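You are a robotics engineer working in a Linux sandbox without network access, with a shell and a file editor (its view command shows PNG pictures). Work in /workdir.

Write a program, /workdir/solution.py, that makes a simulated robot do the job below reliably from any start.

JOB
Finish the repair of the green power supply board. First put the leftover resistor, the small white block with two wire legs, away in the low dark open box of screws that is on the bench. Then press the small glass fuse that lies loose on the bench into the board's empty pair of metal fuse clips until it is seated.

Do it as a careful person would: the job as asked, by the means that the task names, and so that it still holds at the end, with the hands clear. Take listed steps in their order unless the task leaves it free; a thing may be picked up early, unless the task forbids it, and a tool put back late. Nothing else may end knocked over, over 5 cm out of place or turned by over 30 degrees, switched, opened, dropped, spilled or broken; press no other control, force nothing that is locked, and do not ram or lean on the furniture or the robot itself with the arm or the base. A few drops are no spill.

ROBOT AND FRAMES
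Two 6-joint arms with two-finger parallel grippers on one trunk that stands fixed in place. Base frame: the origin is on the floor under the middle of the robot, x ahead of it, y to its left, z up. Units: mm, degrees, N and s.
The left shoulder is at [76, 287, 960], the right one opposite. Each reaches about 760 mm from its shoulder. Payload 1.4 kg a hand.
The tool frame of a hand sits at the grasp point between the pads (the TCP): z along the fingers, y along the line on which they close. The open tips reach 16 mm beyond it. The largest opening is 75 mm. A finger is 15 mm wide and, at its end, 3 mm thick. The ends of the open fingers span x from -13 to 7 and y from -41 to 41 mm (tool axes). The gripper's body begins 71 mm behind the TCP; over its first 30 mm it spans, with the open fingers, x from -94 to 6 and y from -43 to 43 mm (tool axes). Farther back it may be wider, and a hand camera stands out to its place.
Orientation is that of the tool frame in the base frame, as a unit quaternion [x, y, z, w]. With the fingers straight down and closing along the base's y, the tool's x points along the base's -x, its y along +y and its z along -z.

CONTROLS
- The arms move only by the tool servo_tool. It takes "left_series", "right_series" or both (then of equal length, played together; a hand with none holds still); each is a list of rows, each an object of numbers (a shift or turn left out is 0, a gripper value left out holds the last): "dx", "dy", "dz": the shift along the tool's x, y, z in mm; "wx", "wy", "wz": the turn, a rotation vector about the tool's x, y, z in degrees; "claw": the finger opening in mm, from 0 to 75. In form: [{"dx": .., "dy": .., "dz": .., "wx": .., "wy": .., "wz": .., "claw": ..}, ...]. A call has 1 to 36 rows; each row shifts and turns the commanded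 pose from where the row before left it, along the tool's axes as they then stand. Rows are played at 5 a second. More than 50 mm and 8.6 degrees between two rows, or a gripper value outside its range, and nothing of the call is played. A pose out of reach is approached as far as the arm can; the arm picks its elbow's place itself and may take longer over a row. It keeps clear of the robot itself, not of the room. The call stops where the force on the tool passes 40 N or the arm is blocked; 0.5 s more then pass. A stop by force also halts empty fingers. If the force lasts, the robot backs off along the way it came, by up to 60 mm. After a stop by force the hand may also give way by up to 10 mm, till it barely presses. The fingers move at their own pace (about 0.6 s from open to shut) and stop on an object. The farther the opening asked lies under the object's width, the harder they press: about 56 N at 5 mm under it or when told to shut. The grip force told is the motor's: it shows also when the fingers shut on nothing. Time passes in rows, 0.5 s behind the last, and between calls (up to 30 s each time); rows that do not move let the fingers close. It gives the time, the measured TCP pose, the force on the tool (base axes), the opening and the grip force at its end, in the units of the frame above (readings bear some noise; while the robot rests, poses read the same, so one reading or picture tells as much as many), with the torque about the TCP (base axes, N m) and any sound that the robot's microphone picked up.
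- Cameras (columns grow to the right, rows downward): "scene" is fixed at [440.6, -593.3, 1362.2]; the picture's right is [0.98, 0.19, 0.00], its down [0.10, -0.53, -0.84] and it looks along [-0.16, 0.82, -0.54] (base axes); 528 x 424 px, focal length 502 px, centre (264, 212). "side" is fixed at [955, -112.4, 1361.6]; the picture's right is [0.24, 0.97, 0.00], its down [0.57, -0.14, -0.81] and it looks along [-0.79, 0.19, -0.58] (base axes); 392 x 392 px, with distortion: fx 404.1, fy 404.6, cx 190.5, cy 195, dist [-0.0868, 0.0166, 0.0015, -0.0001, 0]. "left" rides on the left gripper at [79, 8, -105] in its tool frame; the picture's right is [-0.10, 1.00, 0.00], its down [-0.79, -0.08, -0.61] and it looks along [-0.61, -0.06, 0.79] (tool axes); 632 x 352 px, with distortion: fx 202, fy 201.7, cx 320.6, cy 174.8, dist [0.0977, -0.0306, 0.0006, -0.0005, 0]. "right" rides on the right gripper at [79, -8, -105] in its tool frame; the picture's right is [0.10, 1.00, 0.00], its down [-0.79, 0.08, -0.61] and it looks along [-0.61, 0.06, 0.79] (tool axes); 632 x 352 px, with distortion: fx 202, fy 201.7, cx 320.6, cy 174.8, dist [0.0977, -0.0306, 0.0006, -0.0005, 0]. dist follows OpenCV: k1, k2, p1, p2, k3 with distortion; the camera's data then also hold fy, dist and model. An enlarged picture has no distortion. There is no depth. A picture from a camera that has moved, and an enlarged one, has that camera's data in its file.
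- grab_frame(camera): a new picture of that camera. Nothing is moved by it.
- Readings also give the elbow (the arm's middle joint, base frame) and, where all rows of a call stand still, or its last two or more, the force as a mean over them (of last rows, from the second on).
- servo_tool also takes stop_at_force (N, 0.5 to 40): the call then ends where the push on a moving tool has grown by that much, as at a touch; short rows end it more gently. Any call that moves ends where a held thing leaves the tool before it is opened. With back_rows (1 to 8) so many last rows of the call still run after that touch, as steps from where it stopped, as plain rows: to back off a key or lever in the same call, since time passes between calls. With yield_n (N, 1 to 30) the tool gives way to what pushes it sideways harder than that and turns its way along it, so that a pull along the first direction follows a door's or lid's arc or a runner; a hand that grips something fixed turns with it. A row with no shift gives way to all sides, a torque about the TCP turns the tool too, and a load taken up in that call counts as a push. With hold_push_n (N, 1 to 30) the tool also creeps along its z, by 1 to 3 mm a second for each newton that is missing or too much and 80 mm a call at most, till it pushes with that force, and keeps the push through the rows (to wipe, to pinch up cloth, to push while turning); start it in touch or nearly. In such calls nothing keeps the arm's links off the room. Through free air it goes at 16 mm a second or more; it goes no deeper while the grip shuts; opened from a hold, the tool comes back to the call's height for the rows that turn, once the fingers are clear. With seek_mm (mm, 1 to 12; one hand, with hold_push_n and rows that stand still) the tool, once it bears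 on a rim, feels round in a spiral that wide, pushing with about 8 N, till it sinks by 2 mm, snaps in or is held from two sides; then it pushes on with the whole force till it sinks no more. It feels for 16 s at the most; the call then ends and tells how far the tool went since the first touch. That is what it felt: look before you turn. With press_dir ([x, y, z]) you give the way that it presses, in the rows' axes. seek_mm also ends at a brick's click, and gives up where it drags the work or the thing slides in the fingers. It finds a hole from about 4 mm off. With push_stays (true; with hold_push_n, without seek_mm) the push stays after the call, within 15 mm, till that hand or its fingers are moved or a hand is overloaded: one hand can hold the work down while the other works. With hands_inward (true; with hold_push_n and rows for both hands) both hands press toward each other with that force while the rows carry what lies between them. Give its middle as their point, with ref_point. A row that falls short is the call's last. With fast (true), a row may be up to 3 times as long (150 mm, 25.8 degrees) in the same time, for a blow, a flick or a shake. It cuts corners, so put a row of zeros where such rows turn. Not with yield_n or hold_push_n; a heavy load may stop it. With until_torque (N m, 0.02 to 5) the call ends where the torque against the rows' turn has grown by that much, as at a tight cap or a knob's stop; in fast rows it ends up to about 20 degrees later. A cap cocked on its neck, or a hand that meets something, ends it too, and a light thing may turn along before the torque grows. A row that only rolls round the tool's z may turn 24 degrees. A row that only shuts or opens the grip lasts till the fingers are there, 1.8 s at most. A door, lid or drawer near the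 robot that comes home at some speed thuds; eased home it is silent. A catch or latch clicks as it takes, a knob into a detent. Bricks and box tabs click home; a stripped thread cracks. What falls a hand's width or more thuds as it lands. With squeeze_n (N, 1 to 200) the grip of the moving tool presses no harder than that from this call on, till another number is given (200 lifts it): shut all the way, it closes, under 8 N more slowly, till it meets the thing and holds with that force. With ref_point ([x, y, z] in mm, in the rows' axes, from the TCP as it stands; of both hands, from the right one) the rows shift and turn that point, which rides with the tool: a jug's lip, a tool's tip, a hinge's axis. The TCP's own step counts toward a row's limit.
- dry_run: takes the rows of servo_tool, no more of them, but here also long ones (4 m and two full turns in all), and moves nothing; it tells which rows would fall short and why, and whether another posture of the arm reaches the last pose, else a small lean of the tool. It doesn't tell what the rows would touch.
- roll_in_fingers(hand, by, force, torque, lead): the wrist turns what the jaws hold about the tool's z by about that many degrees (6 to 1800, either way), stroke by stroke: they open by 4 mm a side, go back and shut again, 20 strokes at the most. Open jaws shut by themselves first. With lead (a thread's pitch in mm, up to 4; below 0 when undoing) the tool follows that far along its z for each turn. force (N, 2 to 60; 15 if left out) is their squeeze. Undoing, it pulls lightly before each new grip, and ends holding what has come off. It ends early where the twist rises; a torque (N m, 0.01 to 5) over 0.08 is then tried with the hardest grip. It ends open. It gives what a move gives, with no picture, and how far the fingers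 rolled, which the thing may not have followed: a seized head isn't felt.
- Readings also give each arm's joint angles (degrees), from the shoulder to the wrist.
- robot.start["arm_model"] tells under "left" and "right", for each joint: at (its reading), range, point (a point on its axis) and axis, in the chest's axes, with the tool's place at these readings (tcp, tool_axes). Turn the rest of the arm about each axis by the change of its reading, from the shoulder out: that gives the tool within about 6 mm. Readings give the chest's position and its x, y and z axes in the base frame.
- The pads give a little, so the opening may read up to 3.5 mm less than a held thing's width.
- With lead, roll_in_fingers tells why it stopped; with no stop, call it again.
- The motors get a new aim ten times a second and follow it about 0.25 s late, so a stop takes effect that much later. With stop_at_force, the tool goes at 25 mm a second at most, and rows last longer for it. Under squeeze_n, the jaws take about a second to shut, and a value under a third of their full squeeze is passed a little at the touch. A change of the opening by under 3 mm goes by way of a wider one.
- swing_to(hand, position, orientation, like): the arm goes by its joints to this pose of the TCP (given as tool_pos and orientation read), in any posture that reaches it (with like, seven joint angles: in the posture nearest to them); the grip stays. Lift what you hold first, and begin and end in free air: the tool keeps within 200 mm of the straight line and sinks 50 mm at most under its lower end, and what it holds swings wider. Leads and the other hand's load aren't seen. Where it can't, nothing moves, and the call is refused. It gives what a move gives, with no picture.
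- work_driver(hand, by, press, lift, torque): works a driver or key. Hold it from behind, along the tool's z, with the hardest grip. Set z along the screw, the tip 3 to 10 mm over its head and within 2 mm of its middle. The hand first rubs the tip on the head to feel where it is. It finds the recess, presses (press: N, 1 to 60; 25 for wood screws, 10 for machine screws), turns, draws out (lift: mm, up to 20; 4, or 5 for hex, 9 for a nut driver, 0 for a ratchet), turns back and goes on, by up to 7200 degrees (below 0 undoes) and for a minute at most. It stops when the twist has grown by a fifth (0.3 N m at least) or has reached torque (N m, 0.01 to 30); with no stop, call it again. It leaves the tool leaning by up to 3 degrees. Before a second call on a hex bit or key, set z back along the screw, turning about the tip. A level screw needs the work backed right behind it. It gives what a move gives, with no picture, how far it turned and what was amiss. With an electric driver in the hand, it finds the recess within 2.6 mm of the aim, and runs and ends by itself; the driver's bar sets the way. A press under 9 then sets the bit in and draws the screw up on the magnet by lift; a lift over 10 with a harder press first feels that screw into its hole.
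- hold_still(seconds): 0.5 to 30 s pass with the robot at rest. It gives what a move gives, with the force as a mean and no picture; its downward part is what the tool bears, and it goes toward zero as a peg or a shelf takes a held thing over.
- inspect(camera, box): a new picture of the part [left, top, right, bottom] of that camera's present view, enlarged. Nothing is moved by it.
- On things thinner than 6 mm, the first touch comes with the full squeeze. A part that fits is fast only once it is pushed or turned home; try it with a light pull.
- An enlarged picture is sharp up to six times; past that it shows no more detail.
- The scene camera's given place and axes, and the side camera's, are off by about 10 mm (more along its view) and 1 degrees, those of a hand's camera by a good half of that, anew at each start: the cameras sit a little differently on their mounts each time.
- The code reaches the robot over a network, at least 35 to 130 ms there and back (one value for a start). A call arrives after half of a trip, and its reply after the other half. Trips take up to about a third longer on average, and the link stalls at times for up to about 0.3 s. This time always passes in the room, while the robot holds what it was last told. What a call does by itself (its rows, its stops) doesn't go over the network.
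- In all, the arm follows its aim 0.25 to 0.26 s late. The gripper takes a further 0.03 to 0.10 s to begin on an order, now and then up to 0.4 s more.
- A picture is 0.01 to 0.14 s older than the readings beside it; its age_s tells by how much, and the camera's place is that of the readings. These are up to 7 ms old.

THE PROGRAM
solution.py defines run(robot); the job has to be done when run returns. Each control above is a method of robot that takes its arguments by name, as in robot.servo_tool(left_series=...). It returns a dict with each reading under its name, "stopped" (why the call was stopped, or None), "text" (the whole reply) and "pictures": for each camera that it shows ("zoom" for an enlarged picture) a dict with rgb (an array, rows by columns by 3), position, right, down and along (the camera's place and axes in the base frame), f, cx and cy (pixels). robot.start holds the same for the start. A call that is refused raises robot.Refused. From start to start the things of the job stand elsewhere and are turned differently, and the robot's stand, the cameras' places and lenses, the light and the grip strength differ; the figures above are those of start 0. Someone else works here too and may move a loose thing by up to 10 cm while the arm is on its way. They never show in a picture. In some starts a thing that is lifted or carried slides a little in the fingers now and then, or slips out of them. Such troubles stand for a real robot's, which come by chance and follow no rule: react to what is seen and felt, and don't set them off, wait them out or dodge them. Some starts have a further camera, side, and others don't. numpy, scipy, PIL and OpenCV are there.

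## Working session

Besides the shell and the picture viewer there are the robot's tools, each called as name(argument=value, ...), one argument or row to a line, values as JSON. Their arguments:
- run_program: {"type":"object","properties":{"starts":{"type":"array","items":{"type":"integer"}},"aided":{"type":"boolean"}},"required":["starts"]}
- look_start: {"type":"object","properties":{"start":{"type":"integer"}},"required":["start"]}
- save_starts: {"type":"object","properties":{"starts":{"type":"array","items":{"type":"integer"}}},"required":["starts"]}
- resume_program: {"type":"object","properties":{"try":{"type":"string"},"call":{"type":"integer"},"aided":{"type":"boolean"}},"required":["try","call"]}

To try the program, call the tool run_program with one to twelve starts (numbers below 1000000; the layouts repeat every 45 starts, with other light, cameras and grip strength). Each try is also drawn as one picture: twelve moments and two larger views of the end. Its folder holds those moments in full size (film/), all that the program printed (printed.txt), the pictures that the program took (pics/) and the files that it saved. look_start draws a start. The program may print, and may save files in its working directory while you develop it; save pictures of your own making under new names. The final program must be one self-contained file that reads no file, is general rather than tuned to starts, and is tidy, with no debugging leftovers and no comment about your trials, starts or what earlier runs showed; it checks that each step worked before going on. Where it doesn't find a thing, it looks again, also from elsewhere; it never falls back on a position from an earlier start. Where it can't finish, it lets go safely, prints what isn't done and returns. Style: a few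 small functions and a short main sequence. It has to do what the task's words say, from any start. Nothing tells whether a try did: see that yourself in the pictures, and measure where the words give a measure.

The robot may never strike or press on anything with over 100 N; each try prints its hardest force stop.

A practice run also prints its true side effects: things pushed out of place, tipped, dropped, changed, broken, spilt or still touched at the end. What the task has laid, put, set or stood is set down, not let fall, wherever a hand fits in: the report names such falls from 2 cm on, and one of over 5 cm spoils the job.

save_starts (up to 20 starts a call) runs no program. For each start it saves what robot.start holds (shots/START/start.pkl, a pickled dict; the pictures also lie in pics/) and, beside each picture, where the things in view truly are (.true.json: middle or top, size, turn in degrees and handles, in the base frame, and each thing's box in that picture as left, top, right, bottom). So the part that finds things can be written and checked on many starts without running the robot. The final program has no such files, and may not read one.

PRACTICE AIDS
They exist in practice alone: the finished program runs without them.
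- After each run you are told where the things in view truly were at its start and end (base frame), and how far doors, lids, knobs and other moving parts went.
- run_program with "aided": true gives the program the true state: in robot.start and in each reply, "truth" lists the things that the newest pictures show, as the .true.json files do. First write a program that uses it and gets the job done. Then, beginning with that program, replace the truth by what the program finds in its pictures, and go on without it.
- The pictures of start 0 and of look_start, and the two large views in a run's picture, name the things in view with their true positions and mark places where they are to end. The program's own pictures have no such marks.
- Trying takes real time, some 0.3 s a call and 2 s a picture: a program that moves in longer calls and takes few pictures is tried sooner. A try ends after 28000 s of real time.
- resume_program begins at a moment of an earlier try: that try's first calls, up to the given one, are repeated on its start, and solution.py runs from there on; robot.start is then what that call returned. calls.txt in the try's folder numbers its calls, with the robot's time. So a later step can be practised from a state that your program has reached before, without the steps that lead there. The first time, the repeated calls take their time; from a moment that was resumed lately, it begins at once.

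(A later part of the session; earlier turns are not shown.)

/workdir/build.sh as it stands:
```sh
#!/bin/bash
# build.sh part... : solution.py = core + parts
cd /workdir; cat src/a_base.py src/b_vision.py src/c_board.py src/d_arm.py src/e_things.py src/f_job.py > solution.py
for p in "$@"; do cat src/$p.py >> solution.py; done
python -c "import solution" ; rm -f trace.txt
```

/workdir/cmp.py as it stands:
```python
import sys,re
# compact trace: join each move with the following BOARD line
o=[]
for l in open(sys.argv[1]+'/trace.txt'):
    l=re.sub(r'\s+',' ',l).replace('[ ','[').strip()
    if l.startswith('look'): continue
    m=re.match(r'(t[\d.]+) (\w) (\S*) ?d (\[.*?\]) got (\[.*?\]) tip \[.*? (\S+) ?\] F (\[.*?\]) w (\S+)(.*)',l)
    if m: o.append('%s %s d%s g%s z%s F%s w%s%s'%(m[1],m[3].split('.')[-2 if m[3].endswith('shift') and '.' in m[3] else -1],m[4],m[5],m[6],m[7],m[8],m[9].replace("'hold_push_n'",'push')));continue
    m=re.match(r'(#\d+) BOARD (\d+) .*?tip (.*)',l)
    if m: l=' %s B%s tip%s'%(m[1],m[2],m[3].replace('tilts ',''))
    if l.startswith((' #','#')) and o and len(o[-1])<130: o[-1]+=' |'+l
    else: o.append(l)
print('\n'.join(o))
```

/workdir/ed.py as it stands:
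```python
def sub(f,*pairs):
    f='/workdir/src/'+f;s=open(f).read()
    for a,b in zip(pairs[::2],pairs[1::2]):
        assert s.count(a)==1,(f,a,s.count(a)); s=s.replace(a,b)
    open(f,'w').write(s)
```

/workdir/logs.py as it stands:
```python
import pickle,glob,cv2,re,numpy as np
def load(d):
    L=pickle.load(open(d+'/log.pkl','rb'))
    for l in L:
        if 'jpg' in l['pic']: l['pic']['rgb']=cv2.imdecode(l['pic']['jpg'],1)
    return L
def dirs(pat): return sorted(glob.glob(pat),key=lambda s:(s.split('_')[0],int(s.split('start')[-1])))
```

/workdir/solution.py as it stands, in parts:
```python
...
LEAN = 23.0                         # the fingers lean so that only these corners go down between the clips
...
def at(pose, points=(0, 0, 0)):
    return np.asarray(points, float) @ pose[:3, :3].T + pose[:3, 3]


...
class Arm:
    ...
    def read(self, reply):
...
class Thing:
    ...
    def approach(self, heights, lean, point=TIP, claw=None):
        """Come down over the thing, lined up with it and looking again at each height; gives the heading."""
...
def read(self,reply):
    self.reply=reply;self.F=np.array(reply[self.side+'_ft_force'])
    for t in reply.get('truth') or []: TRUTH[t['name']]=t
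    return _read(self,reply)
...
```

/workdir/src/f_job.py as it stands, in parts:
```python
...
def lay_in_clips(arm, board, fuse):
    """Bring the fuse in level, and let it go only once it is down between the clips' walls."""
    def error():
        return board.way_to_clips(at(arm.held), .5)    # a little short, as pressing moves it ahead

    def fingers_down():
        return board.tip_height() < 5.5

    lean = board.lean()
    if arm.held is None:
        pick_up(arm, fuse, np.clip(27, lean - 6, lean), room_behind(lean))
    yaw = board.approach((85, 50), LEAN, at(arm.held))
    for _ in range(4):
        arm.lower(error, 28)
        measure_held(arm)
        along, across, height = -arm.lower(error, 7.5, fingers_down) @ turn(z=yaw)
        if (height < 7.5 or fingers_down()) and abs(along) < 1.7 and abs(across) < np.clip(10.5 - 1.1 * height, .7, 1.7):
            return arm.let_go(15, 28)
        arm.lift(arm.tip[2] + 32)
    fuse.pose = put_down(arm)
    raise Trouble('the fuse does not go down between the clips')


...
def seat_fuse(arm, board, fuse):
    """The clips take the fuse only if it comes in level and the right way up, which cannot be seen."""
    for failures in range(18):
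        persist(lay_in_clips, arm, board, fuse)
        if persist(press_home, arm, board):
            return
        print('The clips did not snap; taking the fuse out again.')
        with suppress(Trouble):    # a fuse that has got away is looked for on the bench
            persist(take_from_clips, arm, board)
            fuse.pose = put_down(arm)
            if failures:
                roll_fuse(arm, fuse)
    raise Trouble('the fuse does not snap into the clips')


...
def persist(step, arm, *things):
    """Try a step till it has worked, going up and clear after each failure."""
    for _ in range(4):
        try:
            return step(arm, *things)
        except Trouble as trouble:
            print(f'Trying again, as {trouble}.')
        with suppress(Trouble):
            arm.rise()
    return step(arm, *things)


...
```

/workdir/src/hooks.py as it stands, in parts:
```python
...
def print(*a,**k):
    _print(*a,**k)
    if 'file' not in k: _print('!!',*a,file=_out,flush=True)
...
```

```bash
cd /workdir; cat > fh.py <<'E'
import sys,pickle
L=pickle.load(open(sys.argv[1]+'/log.pkl','rb'));last=None
import numpy as np
for i,l in enumerate(L):
    f=[t for t in l['truth'] if 'fuse' in t['name']]
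    if not f or i<int(sys.argv[2]): continue
    f=f[0];s=(l['tag'].split('.')[0],f['yaw'],f['tilt'])
    if last is None or s[0]!=last[0] or abs(s[1]-last[1])>3 or abs(s[2]-last[2])>3:
        R=l['pose'][:3,:3];print(i,l['tag'][:40],f['centre'],f['yaw'],f['tilt'],'hand yaw %.0f'%np.degrees(np.arctan2(-R[1,0],-R[0,0])),'w',l['w']);last=s
E
python fh.py runs/055_start0 170; python cmp.py runs/055_start0 | awk '/did not snap/{n++} n==3' | grep -v "lower d\|lift d\|^#" | sed 's/|.*//' | cut -c1-120 | head -44
```

```text
170 press_home.lower.track_r [501.0, -52.0, 819.0] -141.0 0 hand yaw 37 w 0.0
177 press_home.lower.track_r [501.0, -51.0, 819.0] -140.0 10 hand yaw 37 w 0.0
187 take_from_clips.approach.track_r [501.0, -51.0, 819.0] -140.0 10 hand yaw 37 w 11.1
200 pick_up.approach.track_r [449.0, -421.0, 783.0] -153.0 0 hand yaw -65 w 46.2
202 set_down.lower.track_r [449.0, -421.0, 783.0] -153.0 0 hand yaw -65 w 46.2
212 pick_up.set_down.track_r [449.0, -421.0, 783.0] -153.0 0 hand yaw -65 w 46.1
213 set_down.lower.track_r [449.0, -421.0, 783.0] -153.0 0 hand yaw -65 w 36.0
223 pick_up.set_down.track_r [449.0, -421.0, 783.0] -153.0 0 hand yaw -65 w 36.0
224 pick_up.approach.track_r [441.0, -421.0, 783.0] -154.0 45 hand yaw 24 w 28.2
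226 set_down.lower.track_r [441.0, -421.0, 783.0] -154.0 45 hand yaw 24 w 24.0
236 pick_up.set_down.track_r [441.0, -421.0, 783.0] -154.0 45 hand yaw 24 w 24.0
237 set_down.lower.track_r [441.0, -421.0, 783.0] -154.0 45 hand yaw 23 w 13.8
247 pick_up.set_down.track_r [441.0, -421.0, 783.0] -154.0 45 hand yaw 24 w 13.9
248 lay_in_clips.approach.track_r [500.0, -54.0, 907.0] -140.0 45 hand yaw 38 w 4.2
267 press_home.lower.track_r [499.0, -54.0, 819.0] -140.0 45 hand yaw 37 w 0.0
289 take_from_clips.approach.track_r [500.0, -53.0, 819.0] -140.0 45 hand yaw 38 w 11.1
302 pick_up.approach.track_r [450.0, -421.0, 783.0] -154.0 45 hand yaw -65 w 46.2
304 set_down.lower.track_r [450.0, -421.0, 783.0] -154.0 45 hand yaw -65 w 46.2
315 pick_up.set_down.track_r [450.0, -421.0, 783.0] -154.0 45 hand yaw -65 w 46.1
316 set_down.lower.track_r [450.0, -421.0, 783.0] -154.0 45 hand yaw -65 w 35.9
326 pick_up.set_down.track_r [450.0, -421.0, 783.0] -154.0 45 hand yaw -65 w 35.9
327 pick_up.approach.track_r [445.0, -432.0, 783.0] -156.0 0 hand yaw 24 w 23.6
329 set_down.lower.track_r [445.0, -432.0, 783.0] -156.0 0 hand yaw 22 w 23.6
340 pick_up.set_down.track_r [445.0, -432.0, 783.0] -156.0 0 hand yaw 21 w 23.6
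341 set_down.lower.track_r [445.0, -432.0, 783.0] -156.0 0 hand yaw 21 w 13.8
351 pick_up.set_down.track_r [445.0, -432.0, 783.0] -156.0 0 hand yaw 21 w 13.8
352 lay_in_clips.approach.track_r [499.0, -53.0, 906.0] -140.0 1 hand yaw 38 w 4.2
370 press_home.lower.track_r [499.0, -54.0, 819.0] -140.0 0 hand yaw 37 w 0.0
!! The clips did not snap; taking the fuse out again.
t500.2 go d[0. -0. 41.8] g[-0.7 -1. 42.4] z900.6 F[-7.8 -4.7 -4.4] w0.0
t501.2 go d[3.6 2.8 3.8] g[5.2 4.8 7.5] z908.4 F[7.2 4.2 1. ] w11.1 
t502.4 go d[-1.2 -2.1 -35.9] g[0. -0.3 -26.4] z881.9 F[1.2 1.7 1.3] w11.1 
t515.2 grip d[0. 0. 0.] g[0.1 0.6 -0.1] z825.7 F[0.2 0.7 1.8] w4.8 {'squeeze_n': 4}
t516.6 grip d[0. 0. 0.] g[0.4 -0.2 -0.1] z825.6 F[-2.6 -0.6 1.9] w4.2 {'squeeze_n': 20}
t519.8 go d[-0.1 0.1 42.9] g[-0.5 -1.9 43.3] z900.4 F[-5.8 -2.8 -3.4] w4.2
t523.0 go d[-55.6 -378.3 -0.5] g[-53. -374.9 1. ] z901.5 F[5.3 -2. 0.3] w4.2
t524.2 go d[-2.6 -3.4 -91.5] g[-1.1 -2.4 -85.7] z815.8 F[0.2 0.7 2.3] w4.2
t529.1 touch_down d[0. 0. 0.] g[0.8 -0.1 -30.3] z785.5 F[-2. 0.7 6.4] w4.2 {push: 3}
t529.9 touch_down d[0. 0. 7.5] g[-0.1 -0.7 0.9] z786.4 F[-2.2 1.9 2.2] w4.2
t531.5 grip d[0. 0. 0.] g[-0.5 0.9 -0.4] z786. F[-1. -0.2 0.9] w14.3
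t535.8 go d[-0.1 0.3 45.1] g[0.2 -0.7 45.3] z900.2 F[-0.3 0.3 -3.3] w14.3
t539.0 go d[4.6 -3.5 -3.1] g[4.1 -4. 5.8] z906.8 F[-8.4 3.7 -1.6] w46.2 
t540.1 go d[5.9 2.9 -69.5] g[5.9 2.1 -67.9] z839.1 F[1.4 -0.5 1.9] w46.2 
t551.3 touch_down d[0. 0. 0.] g[-0.1 0. -5.2] z780. F[1. -0.4 6.3] w46.2 {push: 3}
t552.1 touch_down d[0. 0. 7.5] g[-0.2 0.2 0.4] z780.4 F[-0.5 -0.5 2.7] w46.1 
t554.5 grip d[0. 0. 0.] g[-0.9 -0.2 -0.2] z780.3 F[-1.4 0.9 1.8] w35.9
t558.2 grip d[0. 0. 0.] g[0.4 0. 0.3] z806.7 F[-1.6 -0.2 -2. ] w35.9 
t568.5 touch_down d[0. 0. 0.] g[0. 0.4 -1.4] z779.9 F[0. -1.1 4.9] w35.9 {push: 3}
t569.3 touch_down d[0. 0. 7.5] g[-0.1 0.4 0.7] z780.6 F[0.6 -0.5 2. ] w35.9 
t571.9 grip d[0. 0. 0.] g[-1.2 0.6 -0. ] z780.3 F[-3.7 1.1 1.4] w19.6 {'squeeze_n': 4}
t573.3 grip d[0. 0. 0.] g[0.5 0. 0. ] z780.3 F[3.5 -2. 3.4] w19.0 {'squeeze_n': 20}
t578.2 go d[-0.3 -0.1 44.5] g[0.1 -0.3 44.6] z900.1 F[-3. 1.7 -2.4] w19.0
t580.0 go d[-18.7 1. 0.2] g[-16.3 0.4 5.3] z905. F[5.5 -0.6 0.2] w19.0
t581.2 go d[-2.4 0.6 -95.1] g[1.3 0.5 -87.9] z817.3 F[1.5 -1. 1.8] w19.0
t586.1 touch_down d[0. 0. 0.] g[1.7 -1.4 -31.5] z785.8 F[-2.4 1.3 6.6] w19.0 {push: 3}
t586.9 touch_down d[0. 0. 7.5] g[-0.1 -0.2 1.1] z786.9 F[0.4 -0.3 2. ] w19.0
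t588.5 grip d[0. 0. 0.] g[-3.4 -1.4 0. ] z786.9 F[0.4 0.4 2.3] w29.1
t592.8 go d[-0. -0. 44.8] g[-0.5 0.7 43.3] z898.5 F[-1.2 -0.2 -1.5] w29.1
t596.0 go d[3.2 -5.5 4.8] g[4.3 -4.1 11.9] z909.3 F[-8. 4.8 -1.9] w23.6 
t597.1 go d[-5.3 -5.1 -68. ] g[-1.2 -5. -62. ] z847.2 F[2.4 -0.8 1.8] w23.6 
t608.4 touch_down d[0. 0. 0.] g[0.2 -0.2 -7.1] z783.1 F[-0.8 -0.8 5.5] w23.6 {push: 3}
t609.1 touch_down d[0. 0. 7.5] g[0.3 -0.1 0.8] z783.9 F[-0.3 0. 2.7] w23.6 
t610.8 grip d[0. 0. 0.] g[-0.6 0.5 0.2] z783.8 F[-0.4 -0.6 1.4] w13.8
t613.6 grip d[0. 0. 0.] g[0.1 0. 0. ] z806.5 F[-0.1 -1.2 -1.9] w13.8 
t624.0 touch_down d[0. 0. 0.] g[0.3 -0.3 -1.3] z783.2 F[-0.2 0. 6.4] w13.8 {push: 3}
t624.7 touch_down d[0. 0. 7.5] g[0.1 0.4 0.5] z783.7 F[-3.7 2. 3.1] w13.8 
t626.6 grip d[0. 0. 0.] g[-0.5 -0. 0.4] z783.8 F[0.7 0.2 1.3] w4.8 {'squeeze_n': 4}
t628.0 grip d[0. 0. 0.] g[0. 0. -0.1] z783.7 F[1.4 -0.4 1.9] w4.2 {'squeeze_n': 20}
t632.2 go d[-0.1 0.3 44.6] g[0.9 -1.3 46.5] z901.9 F[7.2 -3.5 0.5] w4.2
t635.6 go d[51.7 395.5 2.1] g[51.3 395.6 6.1] z908. F[-8.3 -6.4 -2.2] w4.2 
t636.9 go d[0.5 1.1 -41.2] g[2.9 0.9 -35.3] z873.1 F[0.6 0.4 1.8] w4.2 
 #354 B26 tip[0.3 -0. 53.3] [-0.9 -22.5 -0.1] fuse [2.5 0. 56.1] [-0.1 -1.1]
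```

```bash
cd /workdir; rm -rf old4; mkdir old4; cp src/*.py old4/; python - <<'E'
import ed
ed.sub('f_job.py',
"board.approach((85, 50), LEAN, at(arm.held))","board.approach((85, 60), LEAN, at(arm.held))",
'''"""The clips take the fuse only if it comes in level and the right way up, which cannot be seen."""''',
'''"""A fuse that the clips do not take is laid in anew, and from the second time on rolled a little first."""''',
"""    except Trouble as trouble:
        print(f'Giving up, as {trouble}.')""","""    except Exception as trouble:
        print(f'Giving up, as {trouble}.')""",
"""            with suppress(Trouble):
                persist(park, arm)""","""            with suppress(Exception):
                persist(park, arm)""")
E
./build.sh; wc solution.py; python -m pyflakes solution.py 2>&1 | head; python - <<'E'
import ast,re
s=open('solution.py').read();t=ast.parse(s)
names=set()
for n in ast.walk(t):
    if isinstance(n,(ast.FunctionDef,ast.ClassDef)): names.add(n.name)
    if isinstance(n,ast.Name) and isinstance(n.ctx,ast.Store): names.add(n.id)
    if isinstance(n,ast.Attribute) and isinstance(n.ctx,ast.Store): names.add(n.attr)
    if isinstance(n,ast.alias): names.add(n.asname or n.name)
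print([n for n in names if len(re.findall(r'\b'+re.escape(n)+r'\b',s))<2])
print(max(len(l) for l in s.split('\n')),[ (n.name,n.end_lineno-n.lineno+1) for n in ast.walk(t) if isinstance(n,ast.FunctionDef) and n.end_lineno-n.lineno>20])
E
grep -n "truth\|open(\|pickle\|start [0-9]\|trial" solution.py; grep -n "#" solution.py | cut -c1-170
```

```text
  849  4845 37871 solution.py
python3.13: No module named pyflakes
['run']
128 [('pick_up', 32), ('run', 22)]
188:        def poses(trials):
189:            turned = Rotation.from_euler('xyz', trials[:, 3:] * spread[3:], degrees=True).as_matrix()
190:            return guess[:3, :3] @ turned, at(guess) + trials[:, :3] * spread[:3] @ [side, np.cross(ray, side), ray]
192:        trials = RANDOM.uniform(-1, 1, (6000, 6))
194:            marks = self.agreement(model, *poses(trials)) - .01 * (trials[:, 2:5] ** 2).sum(1)
195:            best = trials[np.argsort(-marks)[:25]]
197:            trials = np.r_[best, first + .5 * (second - third) + RANDOM.normal(0, shrink, (500, 6))].clip(-1.2, 1.2)
16:BENCH = 780.0                       # height of the bench top
18:DOWN = np.diag([-1.0, 1.0, -1.0])   # fingers straight down, camera toward the robot
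19:TIP = np.array([7.0, 0.0, 16.0])    # between the pads' corners next to the camera (tool axes)
20:LEAN = 23.0                         # the fingers lean so that only these corners go down between the clips
59:# ---------------------------------------------------------------- seeing
234:# The pale solder dots of the circuit board. Origin: between the clips on the board's face; x along the fuse.
314:# ---------------------------------------------------------------- moving
329:    LEAST_ELBOW = 33    # a straighter arm cannot be steered
507:# ---------------------------------------------------------------- the things
635:# ---------------------------------------------------------------- the job
662:        part.floor = arm.tip[2] - .45    # the unloaded fingers hover
666:    if abs(set_down(8)[1]) < 2:    # a first touch tells where the bench is and how closing fingers drag the hand aside
733:        return board.way_to_clips(at(arm.held), .5)    # a little short, as pressing moves it ahead
801:        with suppress(Trouble):    # a fuse that has got away is looked for on the bench
```

```bash
cd /workdir; sed -i 's/\btrials\b/samples/g' src/b_vision.py; ./build.sh; cp solution.py final_candidate1.py; md5sum solution.py
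```

```text
df79f8dd1644a7ae14646ad9e918fca4  solution.py
```

run_program(
  starts=[40,41,42,43,44,189,190,194,197,200,202,208],
)

```text
start 40: the program ran to its end; ended at 172 s after 225 calls; force stops 0; side effects: none; picture: runs/059_start40/film.png
truly, at the start (base frame, mm): power resistor middle [412.0, 104.0, 784.0], turned 4.0 degrees; box of wood screws middle [559.0, 266.0, 806.0], turned 166.0 degrees; power supply board middle [537.0, 68.0, 813.0], turned -91.0 degrees; board wire middle [478.0, -21.0, 792.0]; board wire middle [486.0, -26.0, 792.0]; fan rotor middle [543.0, 68.0, 797.0], turned to -0.0 degrees (shut 0.0, open 360.0)
truly, at the end (base frame, mm): power resistor middle [565.0, 265.0, 787.0], turned -12.0 degrees; box of wood screws middle [559.0, 266.0, 806.0], turned 166.0 degrees; power supply board middle [537.0, 68.0, 813.0], turned -91.0 degrees; right bench drawer middle [531.0, -375.0, 666.0], slid to 0.0 (shut 0.0, open 300.0); left bench drawer middle [531.0, 335.0, 666.0], slid to 0.0 (shut 0.0, open 300.0)
truly, parts that move: fan rotor turns from 0 (shut) to 360 (open) degrees: -0 at the start, -0 to -0 on the way, -0 at the end; right bench drawer slides from 0 (shut) to 300 (open) mm: 0 at the start, 0 to 0 on the way, 0 at the end; left bench drawer slides from 0 (shut) to 300 (open) mm: 0 at the start, 0 to 0 on the way, 0 at the end; air heat knob turns from 0 (shut) to 270 (open) degrees: 0 at the start, 0 to 0 on the way, 0 at the end; air flow knob turns from 0 (shut) to 270 (open) degrees: 135 at the start, 135 to 135 on the way, 135 at the end; air switch turns from -12 (shut) to 12 (open) degrees: -12 at the start, -12 to -12 on the way, -12 at the end; iron heat knob turns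 from 0 (shut) to 270 (open) degrees: 0 at the start, 0 to 0 on the way, 0 at the end; iron switch turns from -12 (shut) to 12 (open) degrees: -12 at the start, -12 to -12 on the way, -12 at the end
Done.

start 41: the program ran to its end; ended at 201 s after 272 calls; force stops 0; side effects: none; picture: runs/059_start41/film.png
truly, at the start (base frame, mm): power resistor middle [455.0, 107.0, 784.0], turned 72.0 degrees; box of wood screws middle [605.0, 192.0, 806.0], turned -159.0 degrees; power supply board middle [536.0, -91.0, 813.0], turned 118.0 degrees; fan rotor middle [531.0, -94.0, 797.0], turned to -0.0 degrees (shut 0.0, open 360.0); board wire middle [536.0, 15.0, 792.0]; board wire middle [545.0, 15.0, 792.0]
truly, at the end (base frame, mm): power resistor middle [626.0, 195.0, 787.0], turned -159.0 degrees; box of wood screws middle [605.0, 192.0, 806.0], turned -159.0 degrees; power supply board middle [536.0, -91.0, 813.0], turned 118.0 degrees
truly, parts that move: fan rotor turns from 0 (shut) to 360 (open) degrees: -0 at the start, -0 to -0 on the way, -0 at the end; left bench drawer slides from 0 (shut) to 300 (open) mm: 0 at the start, 0 to 0 on the way, 0 at the end; air heat knob turns from 0 (shut) to 270 (open) degrees: 0 at the start, 0 to 0 on the way, 0 at the end; air switch turns from -12 (shut) to 12 (open) degrees: -12 at the start, -12 to -12 on the way, -12 at the end; air flow knob turns from 0 (shut) to 270 (open) degrees: 135 at the start, 135 to 135 on the way, 135 at the end; iron switch turns from -12 (shut) to 12 (open) degrees: -12 at the start, -12 to -12 on the way, -12 at the end; iron heat knob turns from 0 (shut) to 270 (open) degrees: 0 at the start, 0 to 0 on the way, 0 at the end; right bench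 drawer slides from 0 (shut) to 300 (open) mm: 0 at the start, 0 to 0 on the way, 0 at the end
Trying again, as the box is not where it was.
Done.

start 42: the program ran to its end; ended at 156 s after 212 calls; force stops 0; side effects: none; picture: runs/059_start42/film.png
truly, at the start (base frame, mm): power resistor middle [421.0, 242.0, 784.0], turned -88.0 degrees; box of wood screws middle [604.0, 207.0, 806.0], turned 18.0 degrees; power supply board middle [469.0, -16.0, 813.0], turned 121.0 degrees; board wire middle [462.0, 91.0, 792.0]; board wire middle [471.0, 91.0, 792.0]; fan rotor middle [464.0, -19.0, 797.0], turned to -0.0 degrees (shut 0.0, open 360.0)
truly, at the end (base frame, mm): power resistor middle [608.0, 208.0, 787.0], turned 18.0 degrees; box of wood screws middle [604.0, 207.0, 806.0], turned 18.0 degrees; power supply board middle [469.0, -16.0, 813.0], turned 121.0 degrees; board wire middle [462.0, 91.0, 792.0]; board wire middle [471.0, 91.0, 792.0]
truly, parts that move: fan rotor turns from 0 (shut) to 360 (open) degrees: -0 at the start, -0 to -0 on the way, -0 at the end; left bench drawer slides from 0 (shut) to 300 (open) mm: 0 at the start, 0 to 0 on the way, 0 at the end; air heat knob turns from 0 (shut) to 270 (open) degrees: 0 at the start, 0 to 0 on the way, 0 at the end; air flow knob turns from 0 (shut) to 270 (open) degrees: 135 at the start, 135 to 135 on the way, 135 at the end; air switch turns from -12 (shut) to 12 (open) degrees: -12 at the start, -12 to -12 on the way, -12 at the end; iron switch turns from -12 (shut) to 12 (open) degrees: -12 at the start, -12 to -12 on the way, -12 at the end; right bench drawer slides from 0 (shut) to 300 (open) mm: 0 at the start, 0 to 0 on the way, 0 at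 the end; iron heat knob turns from 0 (shut) to 270 (open) degrees: 0 at the start, 0 to 0 on the way, 0 at the end
Done.

start 43: the program ran to its end; ended at 181 s after 240 calls; force stops 0; side effects: none; picture: runs/059_start43/film.png
truly, at the start (base frame, mm): power resistor middle [388.0, 73.0, 784.0], turned 114.0 degrees; box of wood screws middle [477.0, 161.0, 806.0], turned -59.0 degrees; power supply board middle [510.0, -51.0, 813.0], turned -170.0 degrees; board wire middle [408.0, -20.0, 792.0]; board wire middle [410.0, -11.0, 792.0]; fan rotor middle [511.0, -57.0, 797.0], turned to -0.0 degrees (shut 0.0, open 360.0); air gun hose middle [677.0, -156.0, 811.0]; left bench drawer middle [481.0, 285.0, 666.0], slid to 0.0 (shut 0.0, open 300.0)
truly, at the end (base frame, mm): power resistor middle [478.0, 160.0, 787.0], turned 121.0 degrees; box of wood screws middle [477.0, 161.0, 806.0], turned -59.0 degrees; power supply board middle [510.0, -51.0, 813.0], turned -170.0 degrees; right bench drawer middle [481.0, -425.0, 666.0], slid to 0.0 (shut 0.0, open 300.0); left bench drawer middle [481.0, 285.0, 666.0], slid to 0.0 (shut 0.0, open 300.0)
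truly, parts that move: fan rotor turns from 0 (shut) to 360 (open) degrees: -0 at the start, -0 to -0 on the way, -0 at the end; left bench drawer slides from 0 (shut) to 300 (open) mm: 0 at the start, 0 to 0 on the way, 0 at the end; right bench drawer slides from 0 (shut) to 300 (open) mm: 0 at the start, 0 to 0 on the way, 0 at the end; range dial turns from 0 (shut) to 324 (open) degrees: 252 at the start, 252 to 252 on the way, 252 at the end; air heat knob turns from 0 (shut) to 270 (open) degrees: 0 at the start, 0 to 0 on the way, 0 at the end; air flow knob turns from 0 (shut) to 270 (open) degrees: 135 at the start, 135 to 135 on the way, 135 at the end; iron heat knob turns from 0 (shut) to 270 (open) degrees: 0 at the start, 0 to 0 on the way, 0 at the end; air switch turns from -12 (shut) to 12 (open) degrees: -12 at the start, -12 to -12 on the way, -12 at the end
Done.

start 44: the program ran to its end; ended at 195 s after 294 calls; force stops 0; side effects: none; picture: runs/059_start44/film.png
truly, at the start (base frame, mm): power resistor middle [436.0, 206.0, 784.0], turned 150.0 degrees; box of wood screws middle [423.0, 99.0, 806.0], turned 111.0 degrees; power supply board middle [471.0, -113.0, 813.0], turned -73.0 degrees; board wire middle [442.0, -217.0, 792.0]; board wire middle [451.0, -218.0, 792.0]; fan rotor middle [477.0, -112.0, 797.0], turned to -0.0 degrees (shut 0.0, open 360.0); glass fuse middle [490.0, -230.0, 783.0], turned -90.0 degrees
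truly, at the end (base frame, mm): power resistor middle [425.0, 98.0, 787.0], turned 111.0 degrees; box of wood screws middle [423.0, 99.0, 806.0], turned 111.0 degrees; power supply board middle [471.0, -113.0, 813.0], turned -73.0 degrees; board wire middle [442.0, -217.0, 792.0]; board wire middle [451.0, -218.0, 792.0]; glass fuse middle [433.0, -140.0, 819.0], turned -73.0 degrees; fan rotor middle [477.0, -112.0, 797.0], turned to -0.0 degrees (shut 0.0, open 360.0)
truly, parts that move: fan rotor turns from 0 (shut) to 360 (open) degrees: -0 at the start, -0 to -0 on the way, -0 at the end; left bench drawer slides from 0 (shut) to 300 (open) mm: 0 at the start, 0 to 0 on the way, 0 at the end; right bench drawer slides from 0 (shut) to 300 (open) mm: 0 at the start, 0 to 0 on the way, 0 at the end; iron heat knob turns from 0 (shut) to 270 (open) degrees: 0 at the start, 0 to 0 on the way, 0 at the end; air flow knob turns from 0 (shut) to 270 (open) degrees: 135 at the start, 135 to 135 on the way, 135 at the end; air heat knob turns from 0 (shut) to 270 (open) degrees: 0 at the start, 0 to 0 on the way, 0 at the end
Done.

start 189: the program ran to its end; ended at 179 s after 256 calls; force stops 0; side effects: none; picture: runs/059_start189/film.png
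truly, at the start (base frame, mm): power resistor middle [517.0, 134.0, 784.0], turned -108.0 degrees; box of wood screws middle [557.0, 250.0, 806.0], turned 56.0 degrees; power supply board middle [459.0, -2.0, 813.0], turned -94.0 degrees; board wire middle [396.0, -88.0, 789.0]; board wire middle [403.0, -93.0, 791.0]; fan rotor middle [465.0, -2.0, 797.0], turned to -0.0 degrees (shut 0.0, open 360.0)
truly, at the end (base frame, mm): power resistor middle [557.0, 248.0, 787.0], turned 57.0 degrees; box of wood screws middle [557.0, 250.0, 806.0], turned 56.0 degrees; power supply board middle [459.0, -2.0, 813.0], turned -94.0 degrees; board wire middle [403.0, -93.0, 791.0]; board wire middle [396.0, -88.0, 789.0]
truly, parts that move: fan rotor turns from 0 (shut) to 360 (open) degrees: -0 at the start, -0 to -0 on the way, 0 at the end; left bench drawer slides from 0 (shut) to 300 (open) mm: 0 at the start, 0 to 0 on the way, 0 at the end; air heat knob turns from 0 (shut) to 270 (open) degrees: 0 at the start, 0 to 0 on the way, 0 at the end; air flow knob turns from 0 (shut) to 270 (open) degrees: 135 at the start, 135 to 135 on the way, 135 at the end; air switch turns from -12 (shut) to 12 (open) degrees: -12 at the start, -12 to -12 on the way, -12 at the end; iron switch turns from -12 (shut) to 12 (open) degrees: -12 at the start, -12 to -12 on the way, -12 at the end; iron heat knob turns from 0 (shut) to 270 (open) degrees: 0 at the start, 0 to 0 on the way, 0 at the end; right bench drawer slides from 0 (shut) to 300 (open) mm: 0 at the start, 0 to 0 on the way, 0 at the end
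Done.

start 190: the program ran to its end; ended at 183 s after 267 calls; force stops 0; side effects: none; picture: runs/059_start190/film.png
truly, at the start (base frame, mm): power resistor middle [462.0, 145.0, 784.0], turned 10.0 degrees; box of wood screws middle [573.0, 282.0, 806.0], turned 155.0 degrees; power supply board middle [464.0, 2.0, 813.0], turned -128.0 degrees; board wire middle [363.0, -35.0, 792.0]; board wire middle [367.0, -43.0, 792.0]; fan rotor middle [468.0, -2.0, 797.0], turned to 0.0 degrees (shut 0.0, open 360.0)
truly, at the end (base frame, mm): power resistor middle [584.0, 280.0, 787.0], turned -24.0 degrees; box of wood screws middle [573.0, 282.0, 806.0], turned 155.0 degrees; power supply board middle [464.0, 2.0, 813.0], turned -128.0 degrees; board wire middle [367.0, -43.0, 792.0]; board wire middle [363.0, -35.0, 792.0]; left bench drawer middle [531.0, 385.0, 666.0], slid to 0.0 (shut 0.0, open 300.0)
truly, parts that move: fan rotor turns from 0 (shut) to 360 (open) degrees: 0 at the start, 0 to 0 on the way, 0 at the end; left bench drawer slides from 0 (shut) to 300 (open) mm: 0 at the start, 0 to 0 on the way, 0 at the end; air heat knob turns from 0 (shut) to 270 (open) degrees: 0 at the start, 0 to 0 on the way, 0 at the end; air flow knob turns from 0 (shut) to 270 (open) degrees: 135 at the start, 135 to 135 on the way, 135 at the end; iron switch turns from -12 (shut) to 12 (open) degrees: -12 at the start, -12 to -12 on the way, -12 at the end; iron heat knob turns from 0 (shut) to 270 (open) degrees: 0 at the start, 0 to 0 on the way, 0 at the end; right bench drawer slides from 0 (shut) to 300 (open) mm: 0 at the start, 0 to 0 on the way, 0 at the end
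Done.

start 194: the program ran to its end; ended at 182 s after 263 calls; force stops 0; side effects: none; picture: runs/059_start194/film.png
truly, at the start (base frame, mm): power resistor middle [423.0, 261.0, 784.0], turned -103.0 degrees; box of wood screws middle [555.0, 148.0, 806.0], turned -8.0 degrees; power supply board middle [414.0, -56.0, 813.0], turned -17.0 degrees; fan rotor middle [415.0, -50.0, 797.0], turned to -0.0 degrees (shut 0.0, open 360.0); glass fuse middle [440.0, -180.0, 783.0], turned -90.0 degrees; board wire middle [484.0, -137.0, 792.0]; board wire middle [491.0, -130.0, 792.0]
truly, at the end (base frame, mm): power resistor middle [558.0, 144.0, 787.0], turned 172.0 degrees; box of wood screws middle [555.0, 148.0, 806.0], turned -8.0 degrees; power supply board middle [414.0, -56.0, 813.0], turned -17.0 degrees; glass fuse middle [415.0, -102.0, 819.0], turned 163.0 degrees; board wire middle [484.0, -137.0, 792.0]; board wire middle [491.0, -130.0, 792.0]; fan rotor middle [415.0, -50.0, 797.0], turned to 0.0 degrees (shut 0.0, open 360.0); right bench drawer middle [531.0, -375.0, 666.0], slid to 0.0 (shut 0.0, open 300.0)
truly, parts that move: fan rotor turns from 0 (shut) to 360 (open) degrees: -0 at the start, -0 to -0 on the way, 0 at the end; right bench drawer slides from 0 (shut) to 300 (open) mm: 0 at the start, 0 to 0 on the way, 0 at the end; left bench drawer slides from 0 (shut) to 300 (open) mm: 0 at the start, 0 to 0 on the way, 0 at the end; air heat knob turns from 0 (shut) to 270 (open) degrees: 0 at the start, 0 to 0 on the way, 0 at the end; air flow knob turns from 0 (shut) to 270 (open) degrees: 135 at the start, 135 to 135 on the way, 135 at the end; iron switch turns from -12 (shut) to 12 (open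) degrees: -12 at the start, -12 to -12 on the way, -12 at the end; iron heat knob turns from 0 (shut) to 270 (open) degrees: 0 at the start, 0 to 0 on the way, 0 at the end; air switch turns from -12 (shut) to 12 (open) degrees: -12 at the start, -12 to -12 on the way, -12 at the end
Done.

start 197: the program ran to its end; ended at 168 s after 239 calls; force stops 0; side effects: none; picture: runs/059_start197/film.png
truly, at the start (base frame, mm): power resistor middle [420.0, 171.0, 784.0], turned 72.0 degrees; box of wood screws middle [443.0, 323.0, 806.0], turned 178.0 degrees; power supply board middle [509.0, -6.0, 813.0], turned -158.0 degrees; board wire middle [403.0, 4.0, 792.0]; board wire middle [403.0, 13.0, 792.0]; glass fuse middle [440.0, -130.0, 783.0], turned -90.0 degrees; fan rotor middle [511.0, -11.0, 797.0], turned to -0.0 degrees (shut 0.0, open 360.0)
truly, at the end (base frame, mm): power resistor middle [447.0, 323.0, 787.0], turned 180.0 degrees; box of wood screws middle [443.0, 323.0, 806.0], turned 178.0 degrees; power supply board middle [509.0, -6.0, 813.0], turned -158.0 degrees; left bench drawer middle [531.0, 385.0, 666.0], slid to 0.0 (shut 0.0, open 300.0)
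truly, parts that move: fan rotor turns from 0 (shut) to 360 (open) degrees: -0 at the start, -0 to -0 on the way, -0 at the end; left bench drawer slides from 0 (shut) to 300 (open) mm: 0 at the start, 0 to 0 on the way, 0 at the end; air heat knob turns from 0 (shut) to 270 (open) degrees: 0 at the start, 0 to 0 on the way, 0 at the end; air flow knob turns from 0 (shut) to 270 (open) degrees: 135 at the start, 135 to 135 on the way, 135 at the end; right bench drawer slides from 0 (shut) to 300 (open) mm: 0 at the start, 0 to 0 on the way, 0 at the end; iron heat knob turns from 0 (shut) to 270 (open) degrees: 0 at the start, 0 to 0 on the way, 0 at the end
Done.

start 200: the program ran to its end; ended at 178 s after 242 calls; force stops 0; side effects: none; picture: runs/059_start200/film.png
truly, at the start (base frame, mm): power resistor middle [366.0, 117.0, 784.0], turned 31.0 degrees; box of wood screws middle [548.0, 267.0, 806.0], turned 113.0 degrees; power supply board middle [461.0, 6.0, 813.0], turned -177.0 degrees; board wire middle [367.0, 59.0, 792.0]; board wire middle [363.0, 50.0, 792.0]; glass fuse middle [440.0, -180.0, 783.0], turned -90.0 degrees; fan rotor middle [461.0, 0.0, 797.0], turned to -0.0 degrees (shut 0.0, open 360.0)
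truly, at the end (base frame, mm): power resistor middle [550.0, 266.0, 787.0], turned -66.0 degrees; box of wood screws middle [548.0, 267.0, 806.0], turned 113.0 degrees; power supply board middle [461.0, 6.0, 813.0], turned -177.0 degrees; board wire middle [367.0, 59.0, 792.0]; board wire middle [363.0, 50.0, 792.0]; right bench drawer middle [531.0, -375.0, 666.0], slid to 0.0 (shut 0.0, open 300.0); glass fuse middle [444.0, 49.0, 819.0], turned -177.0 degrees
truly, parts that move: fan rotor turns from 0 (shut) to 360 (open) degrees: -0 at the start, -0 to -0 on the way, -0 at the end; right bench drawer slides from 0 (shut) to 300 (open) mm: 0 at the start, 0 to 0 on the way, 0 at the end; left bench drawer slides from 0 (shut) to 300 (open) mm: 0 at the start, 0 to 0 on the way, 0 at the end; air heat knob turns from 0 (shut) to 270 (open) degrees: 0 at the start, 0 to 0 on the way, 0 at the end; air flow knob turns from 0 (shut) to 270 (open) degrees: 135 at the start, 135 to 135 on the way, 135 at the end; air switch turns from -12 (shut) to 12 (open) degrees: -12 at the start, -12 to -12 on the way, -12 at the end
Done.

start 202: the program ran to its end; ended at 186 s after 248 calls; force stops 0; side effects: none; picture: runs/059_start202/film.png
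truly, at the start (base frame, mm): power resistor middle [366.0, 137.0, 784.0], turned -174.0 degrees; box of wood screws middle [504.0, 236.0, 806.0], turned 25.0 degrees; power supply board middle [481.0, -95.0, 813.0], turned -140.0 degrees; board wire middle [376.0, -118.0, 792.0]; board wire middle [374.0, -108.0, 792.0]; fan rotor middle [485.0, -100.0, 797.0], turned to 0.0 degrees (shut 0.0, open 360.0); left bench drawer middle [531.0, 285.0, 666.0], slid to 0.0 (shut 0.0, open 300.0)
truly, at the end (base frame, mm): power resistor middle [506.0, 234.0, 787.0], turned -156.0 degrees; box of wood screws middle [504.0, 236.0, 806.0], turned 25.0 degrees; power supply board middle [481.0, -95.0, 813.0], turned -140.0 degrees; board wire middle [376.0, -118.0, 792.0]; board wire middle [374.0, -108.0, 792.0]; glass fuse middle [442.0, -70.0, 819.0], turned -140.0 degrees; fan rotor middle [485.0, -100.0, 797.0], turned to -0.0 degrees (shut 0.0, open 360.0); right bench drawer middle [531.0, -425.0, 666.0], slid to 0.0 (shut 0.0, open 300.0)
truly, parts that move: fan rotor turns from 0 (shut) to 360 (open) degrees: 0 at the start, 0 to 0 on the way, -0 at the end; left bench drawer slides from 0 (shut) to 300 (open) mm: 0 at the start, 0 to 0 on the way, 0 at the end; right bench drawer slides from 0 (shut) to 300 (open) mm: 0 at the start, 0 to 0 on the way, 0 at the end; air heat knob turns from 0 (shut) to 270 (open) degrees: 0 at the start, 0 to 0 on the way, 0 at the end; air flow knob turns from 0 (shut) to 270 (open) degrees: 135 at the start, 135 to 135 on the way, 135 at the end; air switch turns from -12 (shut) to 12 (open) degrees: -12 at the start, -12 to -12 on the way, -12 at the end; iron heat knob turns from 0 (shut) to 270 (open) degrees: 0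 at the start, 0 to 0 on the way, 0 at the end; iron switch turns from -12 (shut) to 12 (open) degrees: -12 at the start, -12 to -12 on the way, -12 at the end
Done.

start 208: the program ran to its end; ended at 196 s after 267 calls; force stops 0; side effects: none; picture: runs/059_start208/film.png
truly, at the start (base frame, mm): power resistor middle [441.0, 76.0, 784.0], turned -73.0 degrees; box of wood screws middle [471.0, 197.0, 806.0], turned -95.0 degrees; power supply board middle [584.0, -54.0, 813.0], turned -9.0 degrees; glass fuse middle [490.0, -230.0, 783.0], turned -90.0 degrees; fan rotor middle [585.0, -48.0, 797.0], turned to -0.0 degrees (shut 0.0, open 360.0)
truly, at the end (base frame, mm): power resistor middle [471.0, 197.0, 787.0], turned -95.0 degrees; box of wood screws middle [471.0, 197.0, 806.0], turned -95.0 degrees; power supply board middle [584.0, -54.0, 813.0], turned -9.0 degrees
truly, parts that move: fan rotor turns from 0 (shut) to 360 (open) degrees: -0 at the start, -0 to -0 on the way, -0 at the end; left bench drawer slides from 0 (shut) to 300 (open) mm: 0 at the start, 0 to 0 on the way, 0 at the end; air heat knob turns from 0 (shut) to 270 (open) degrees: 0 at the start, 0 to 0 on the way, 0 at the end; right bench drawer slides from 0 (shut) to 300 (open) mm: 0 at the start, 0 to 0 on the way, 0 at the end; air flow knob turns from 0 (shut) to 270 (open) degrees: 135 at the start, 135 to 135 on the way, 135 at the end; iron heat knob turns from 0 (shut) to 270 (open) degrees: 0 at the start, 0 to 0 on the way, 0 at the end; alcohol spray bottle trigger turns from 0 (shut) to 20 (open) degrees: -0 at the start, -0 to -0 on the way, -0 at the end
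Done.
```

```bash
cd /workdir; ls runs/059_start41 runs/059_start41/film | head -40; tail -8 runs/059_start41/calls.txt | cut -c1-200; ls runs/059_start41/pics | tail -4
```

```text
runs/059_start41:
calls.txt
film
film.png
pics
printed.txt
solution.py

runs/059_start41/film:
00_0s.png
01_18s.png
02_30s.png
03_48s.png
04_68s.png
05_85s.png
06_96s.png
07_112s.png
08_132s.png
09_160s.png
10_179s.png
11_201s.png
265 191.2 s inspect
266 192.2 s servo_tool
267 192.3 s inspect
268 194.3 s servo_tool
269 195.0 s servo_tool
270 195.8 s servo_tool
271 196.9 s servo_tool
272 200.8 s servo_tool
293_zoom.json
293_zoom.png
295_zoom.json
295_zoom.png
```

View /workdir/runs/059_start41/film.png

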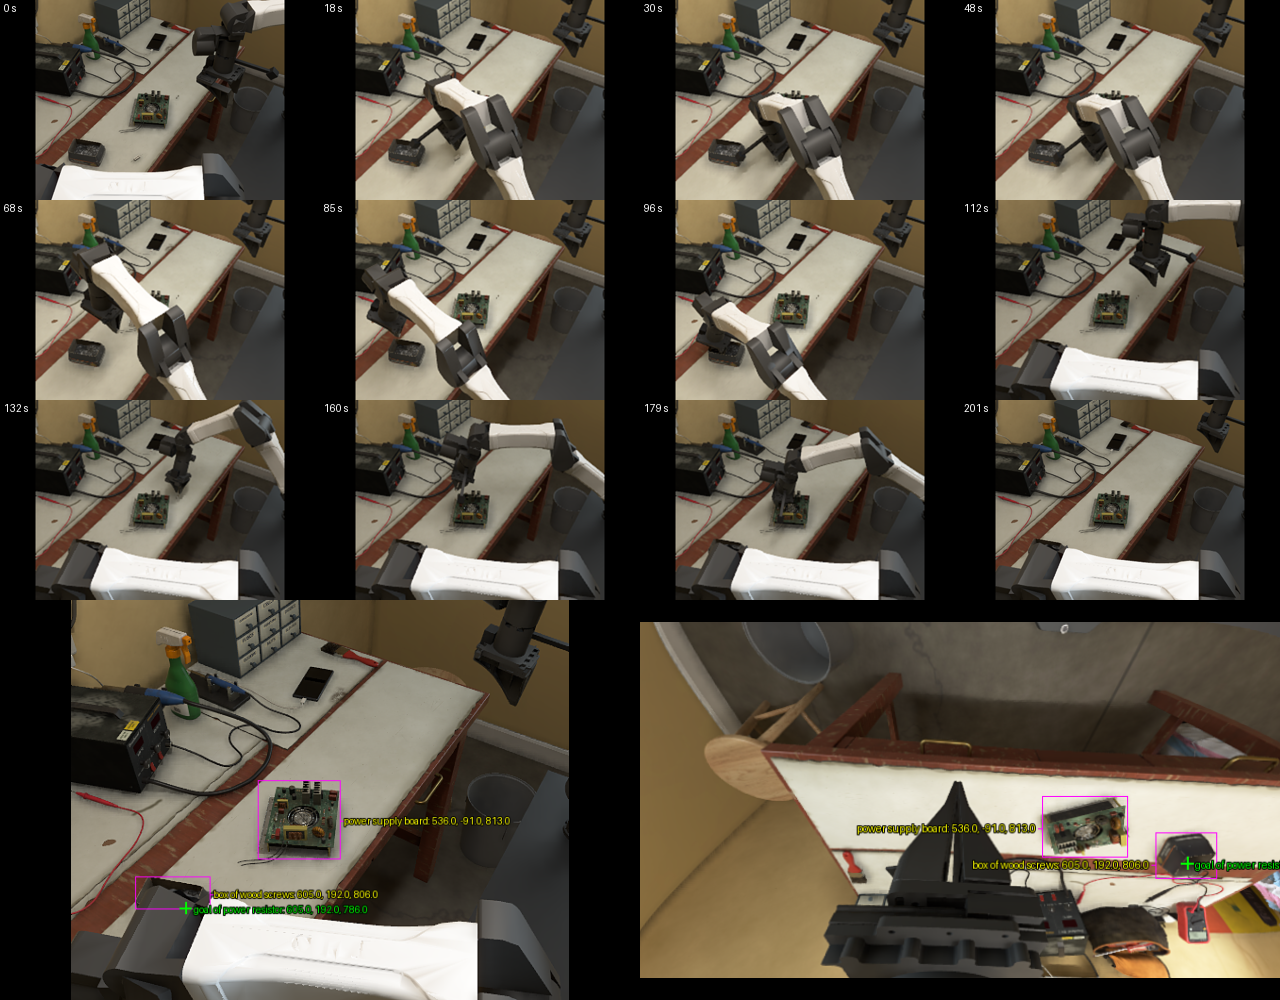

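```bash
cd /workdir; cat > lastpic.py <<'E'
import sys,glob,cv2,numpy as np
from logs import dirs
ims=[]
for d in dirs(sys.argv[1]):
    f=sorted(glob.glob(d+'/pics/*_zoom.png'),key=lambda s:int(s.split('/')[-1].split('_')[0]))[-1]
    im=cv2.imread(f)[::-1,::-1]
    g=cv2.cvtColor(im,cv2.COLOR_BGR2GRAY)
    import json;j=json.load(open(f[:-3]+'json'))
    # fingertips lie at a fixed direction from the camera: crop round it
    x=int(im.shape[1]-(j['cx']+j['f']*0.06));ims.append((d,im,j))
out=[]
for d,im,j in ims:
    im=cv2.resize(im,None,fx=.5,fy=.5,interpolation=cv2.INTER_AREA) if len(sys.argv)>2 else im
    im=im.copy();cv2.putText(im,d.split('start')[1],(5,22),0,.7,(0,255,255),2);out.append(im)
while len(out)%3: out.append(out[0]*0)
cv2.imwrite('v/a.png',np.vstack([np.hstack(out[k:k+3]) for k in range(0,len(out),3)]))
E
python lastpic.py 'runs/059_*'
```

```text
(no output)
```

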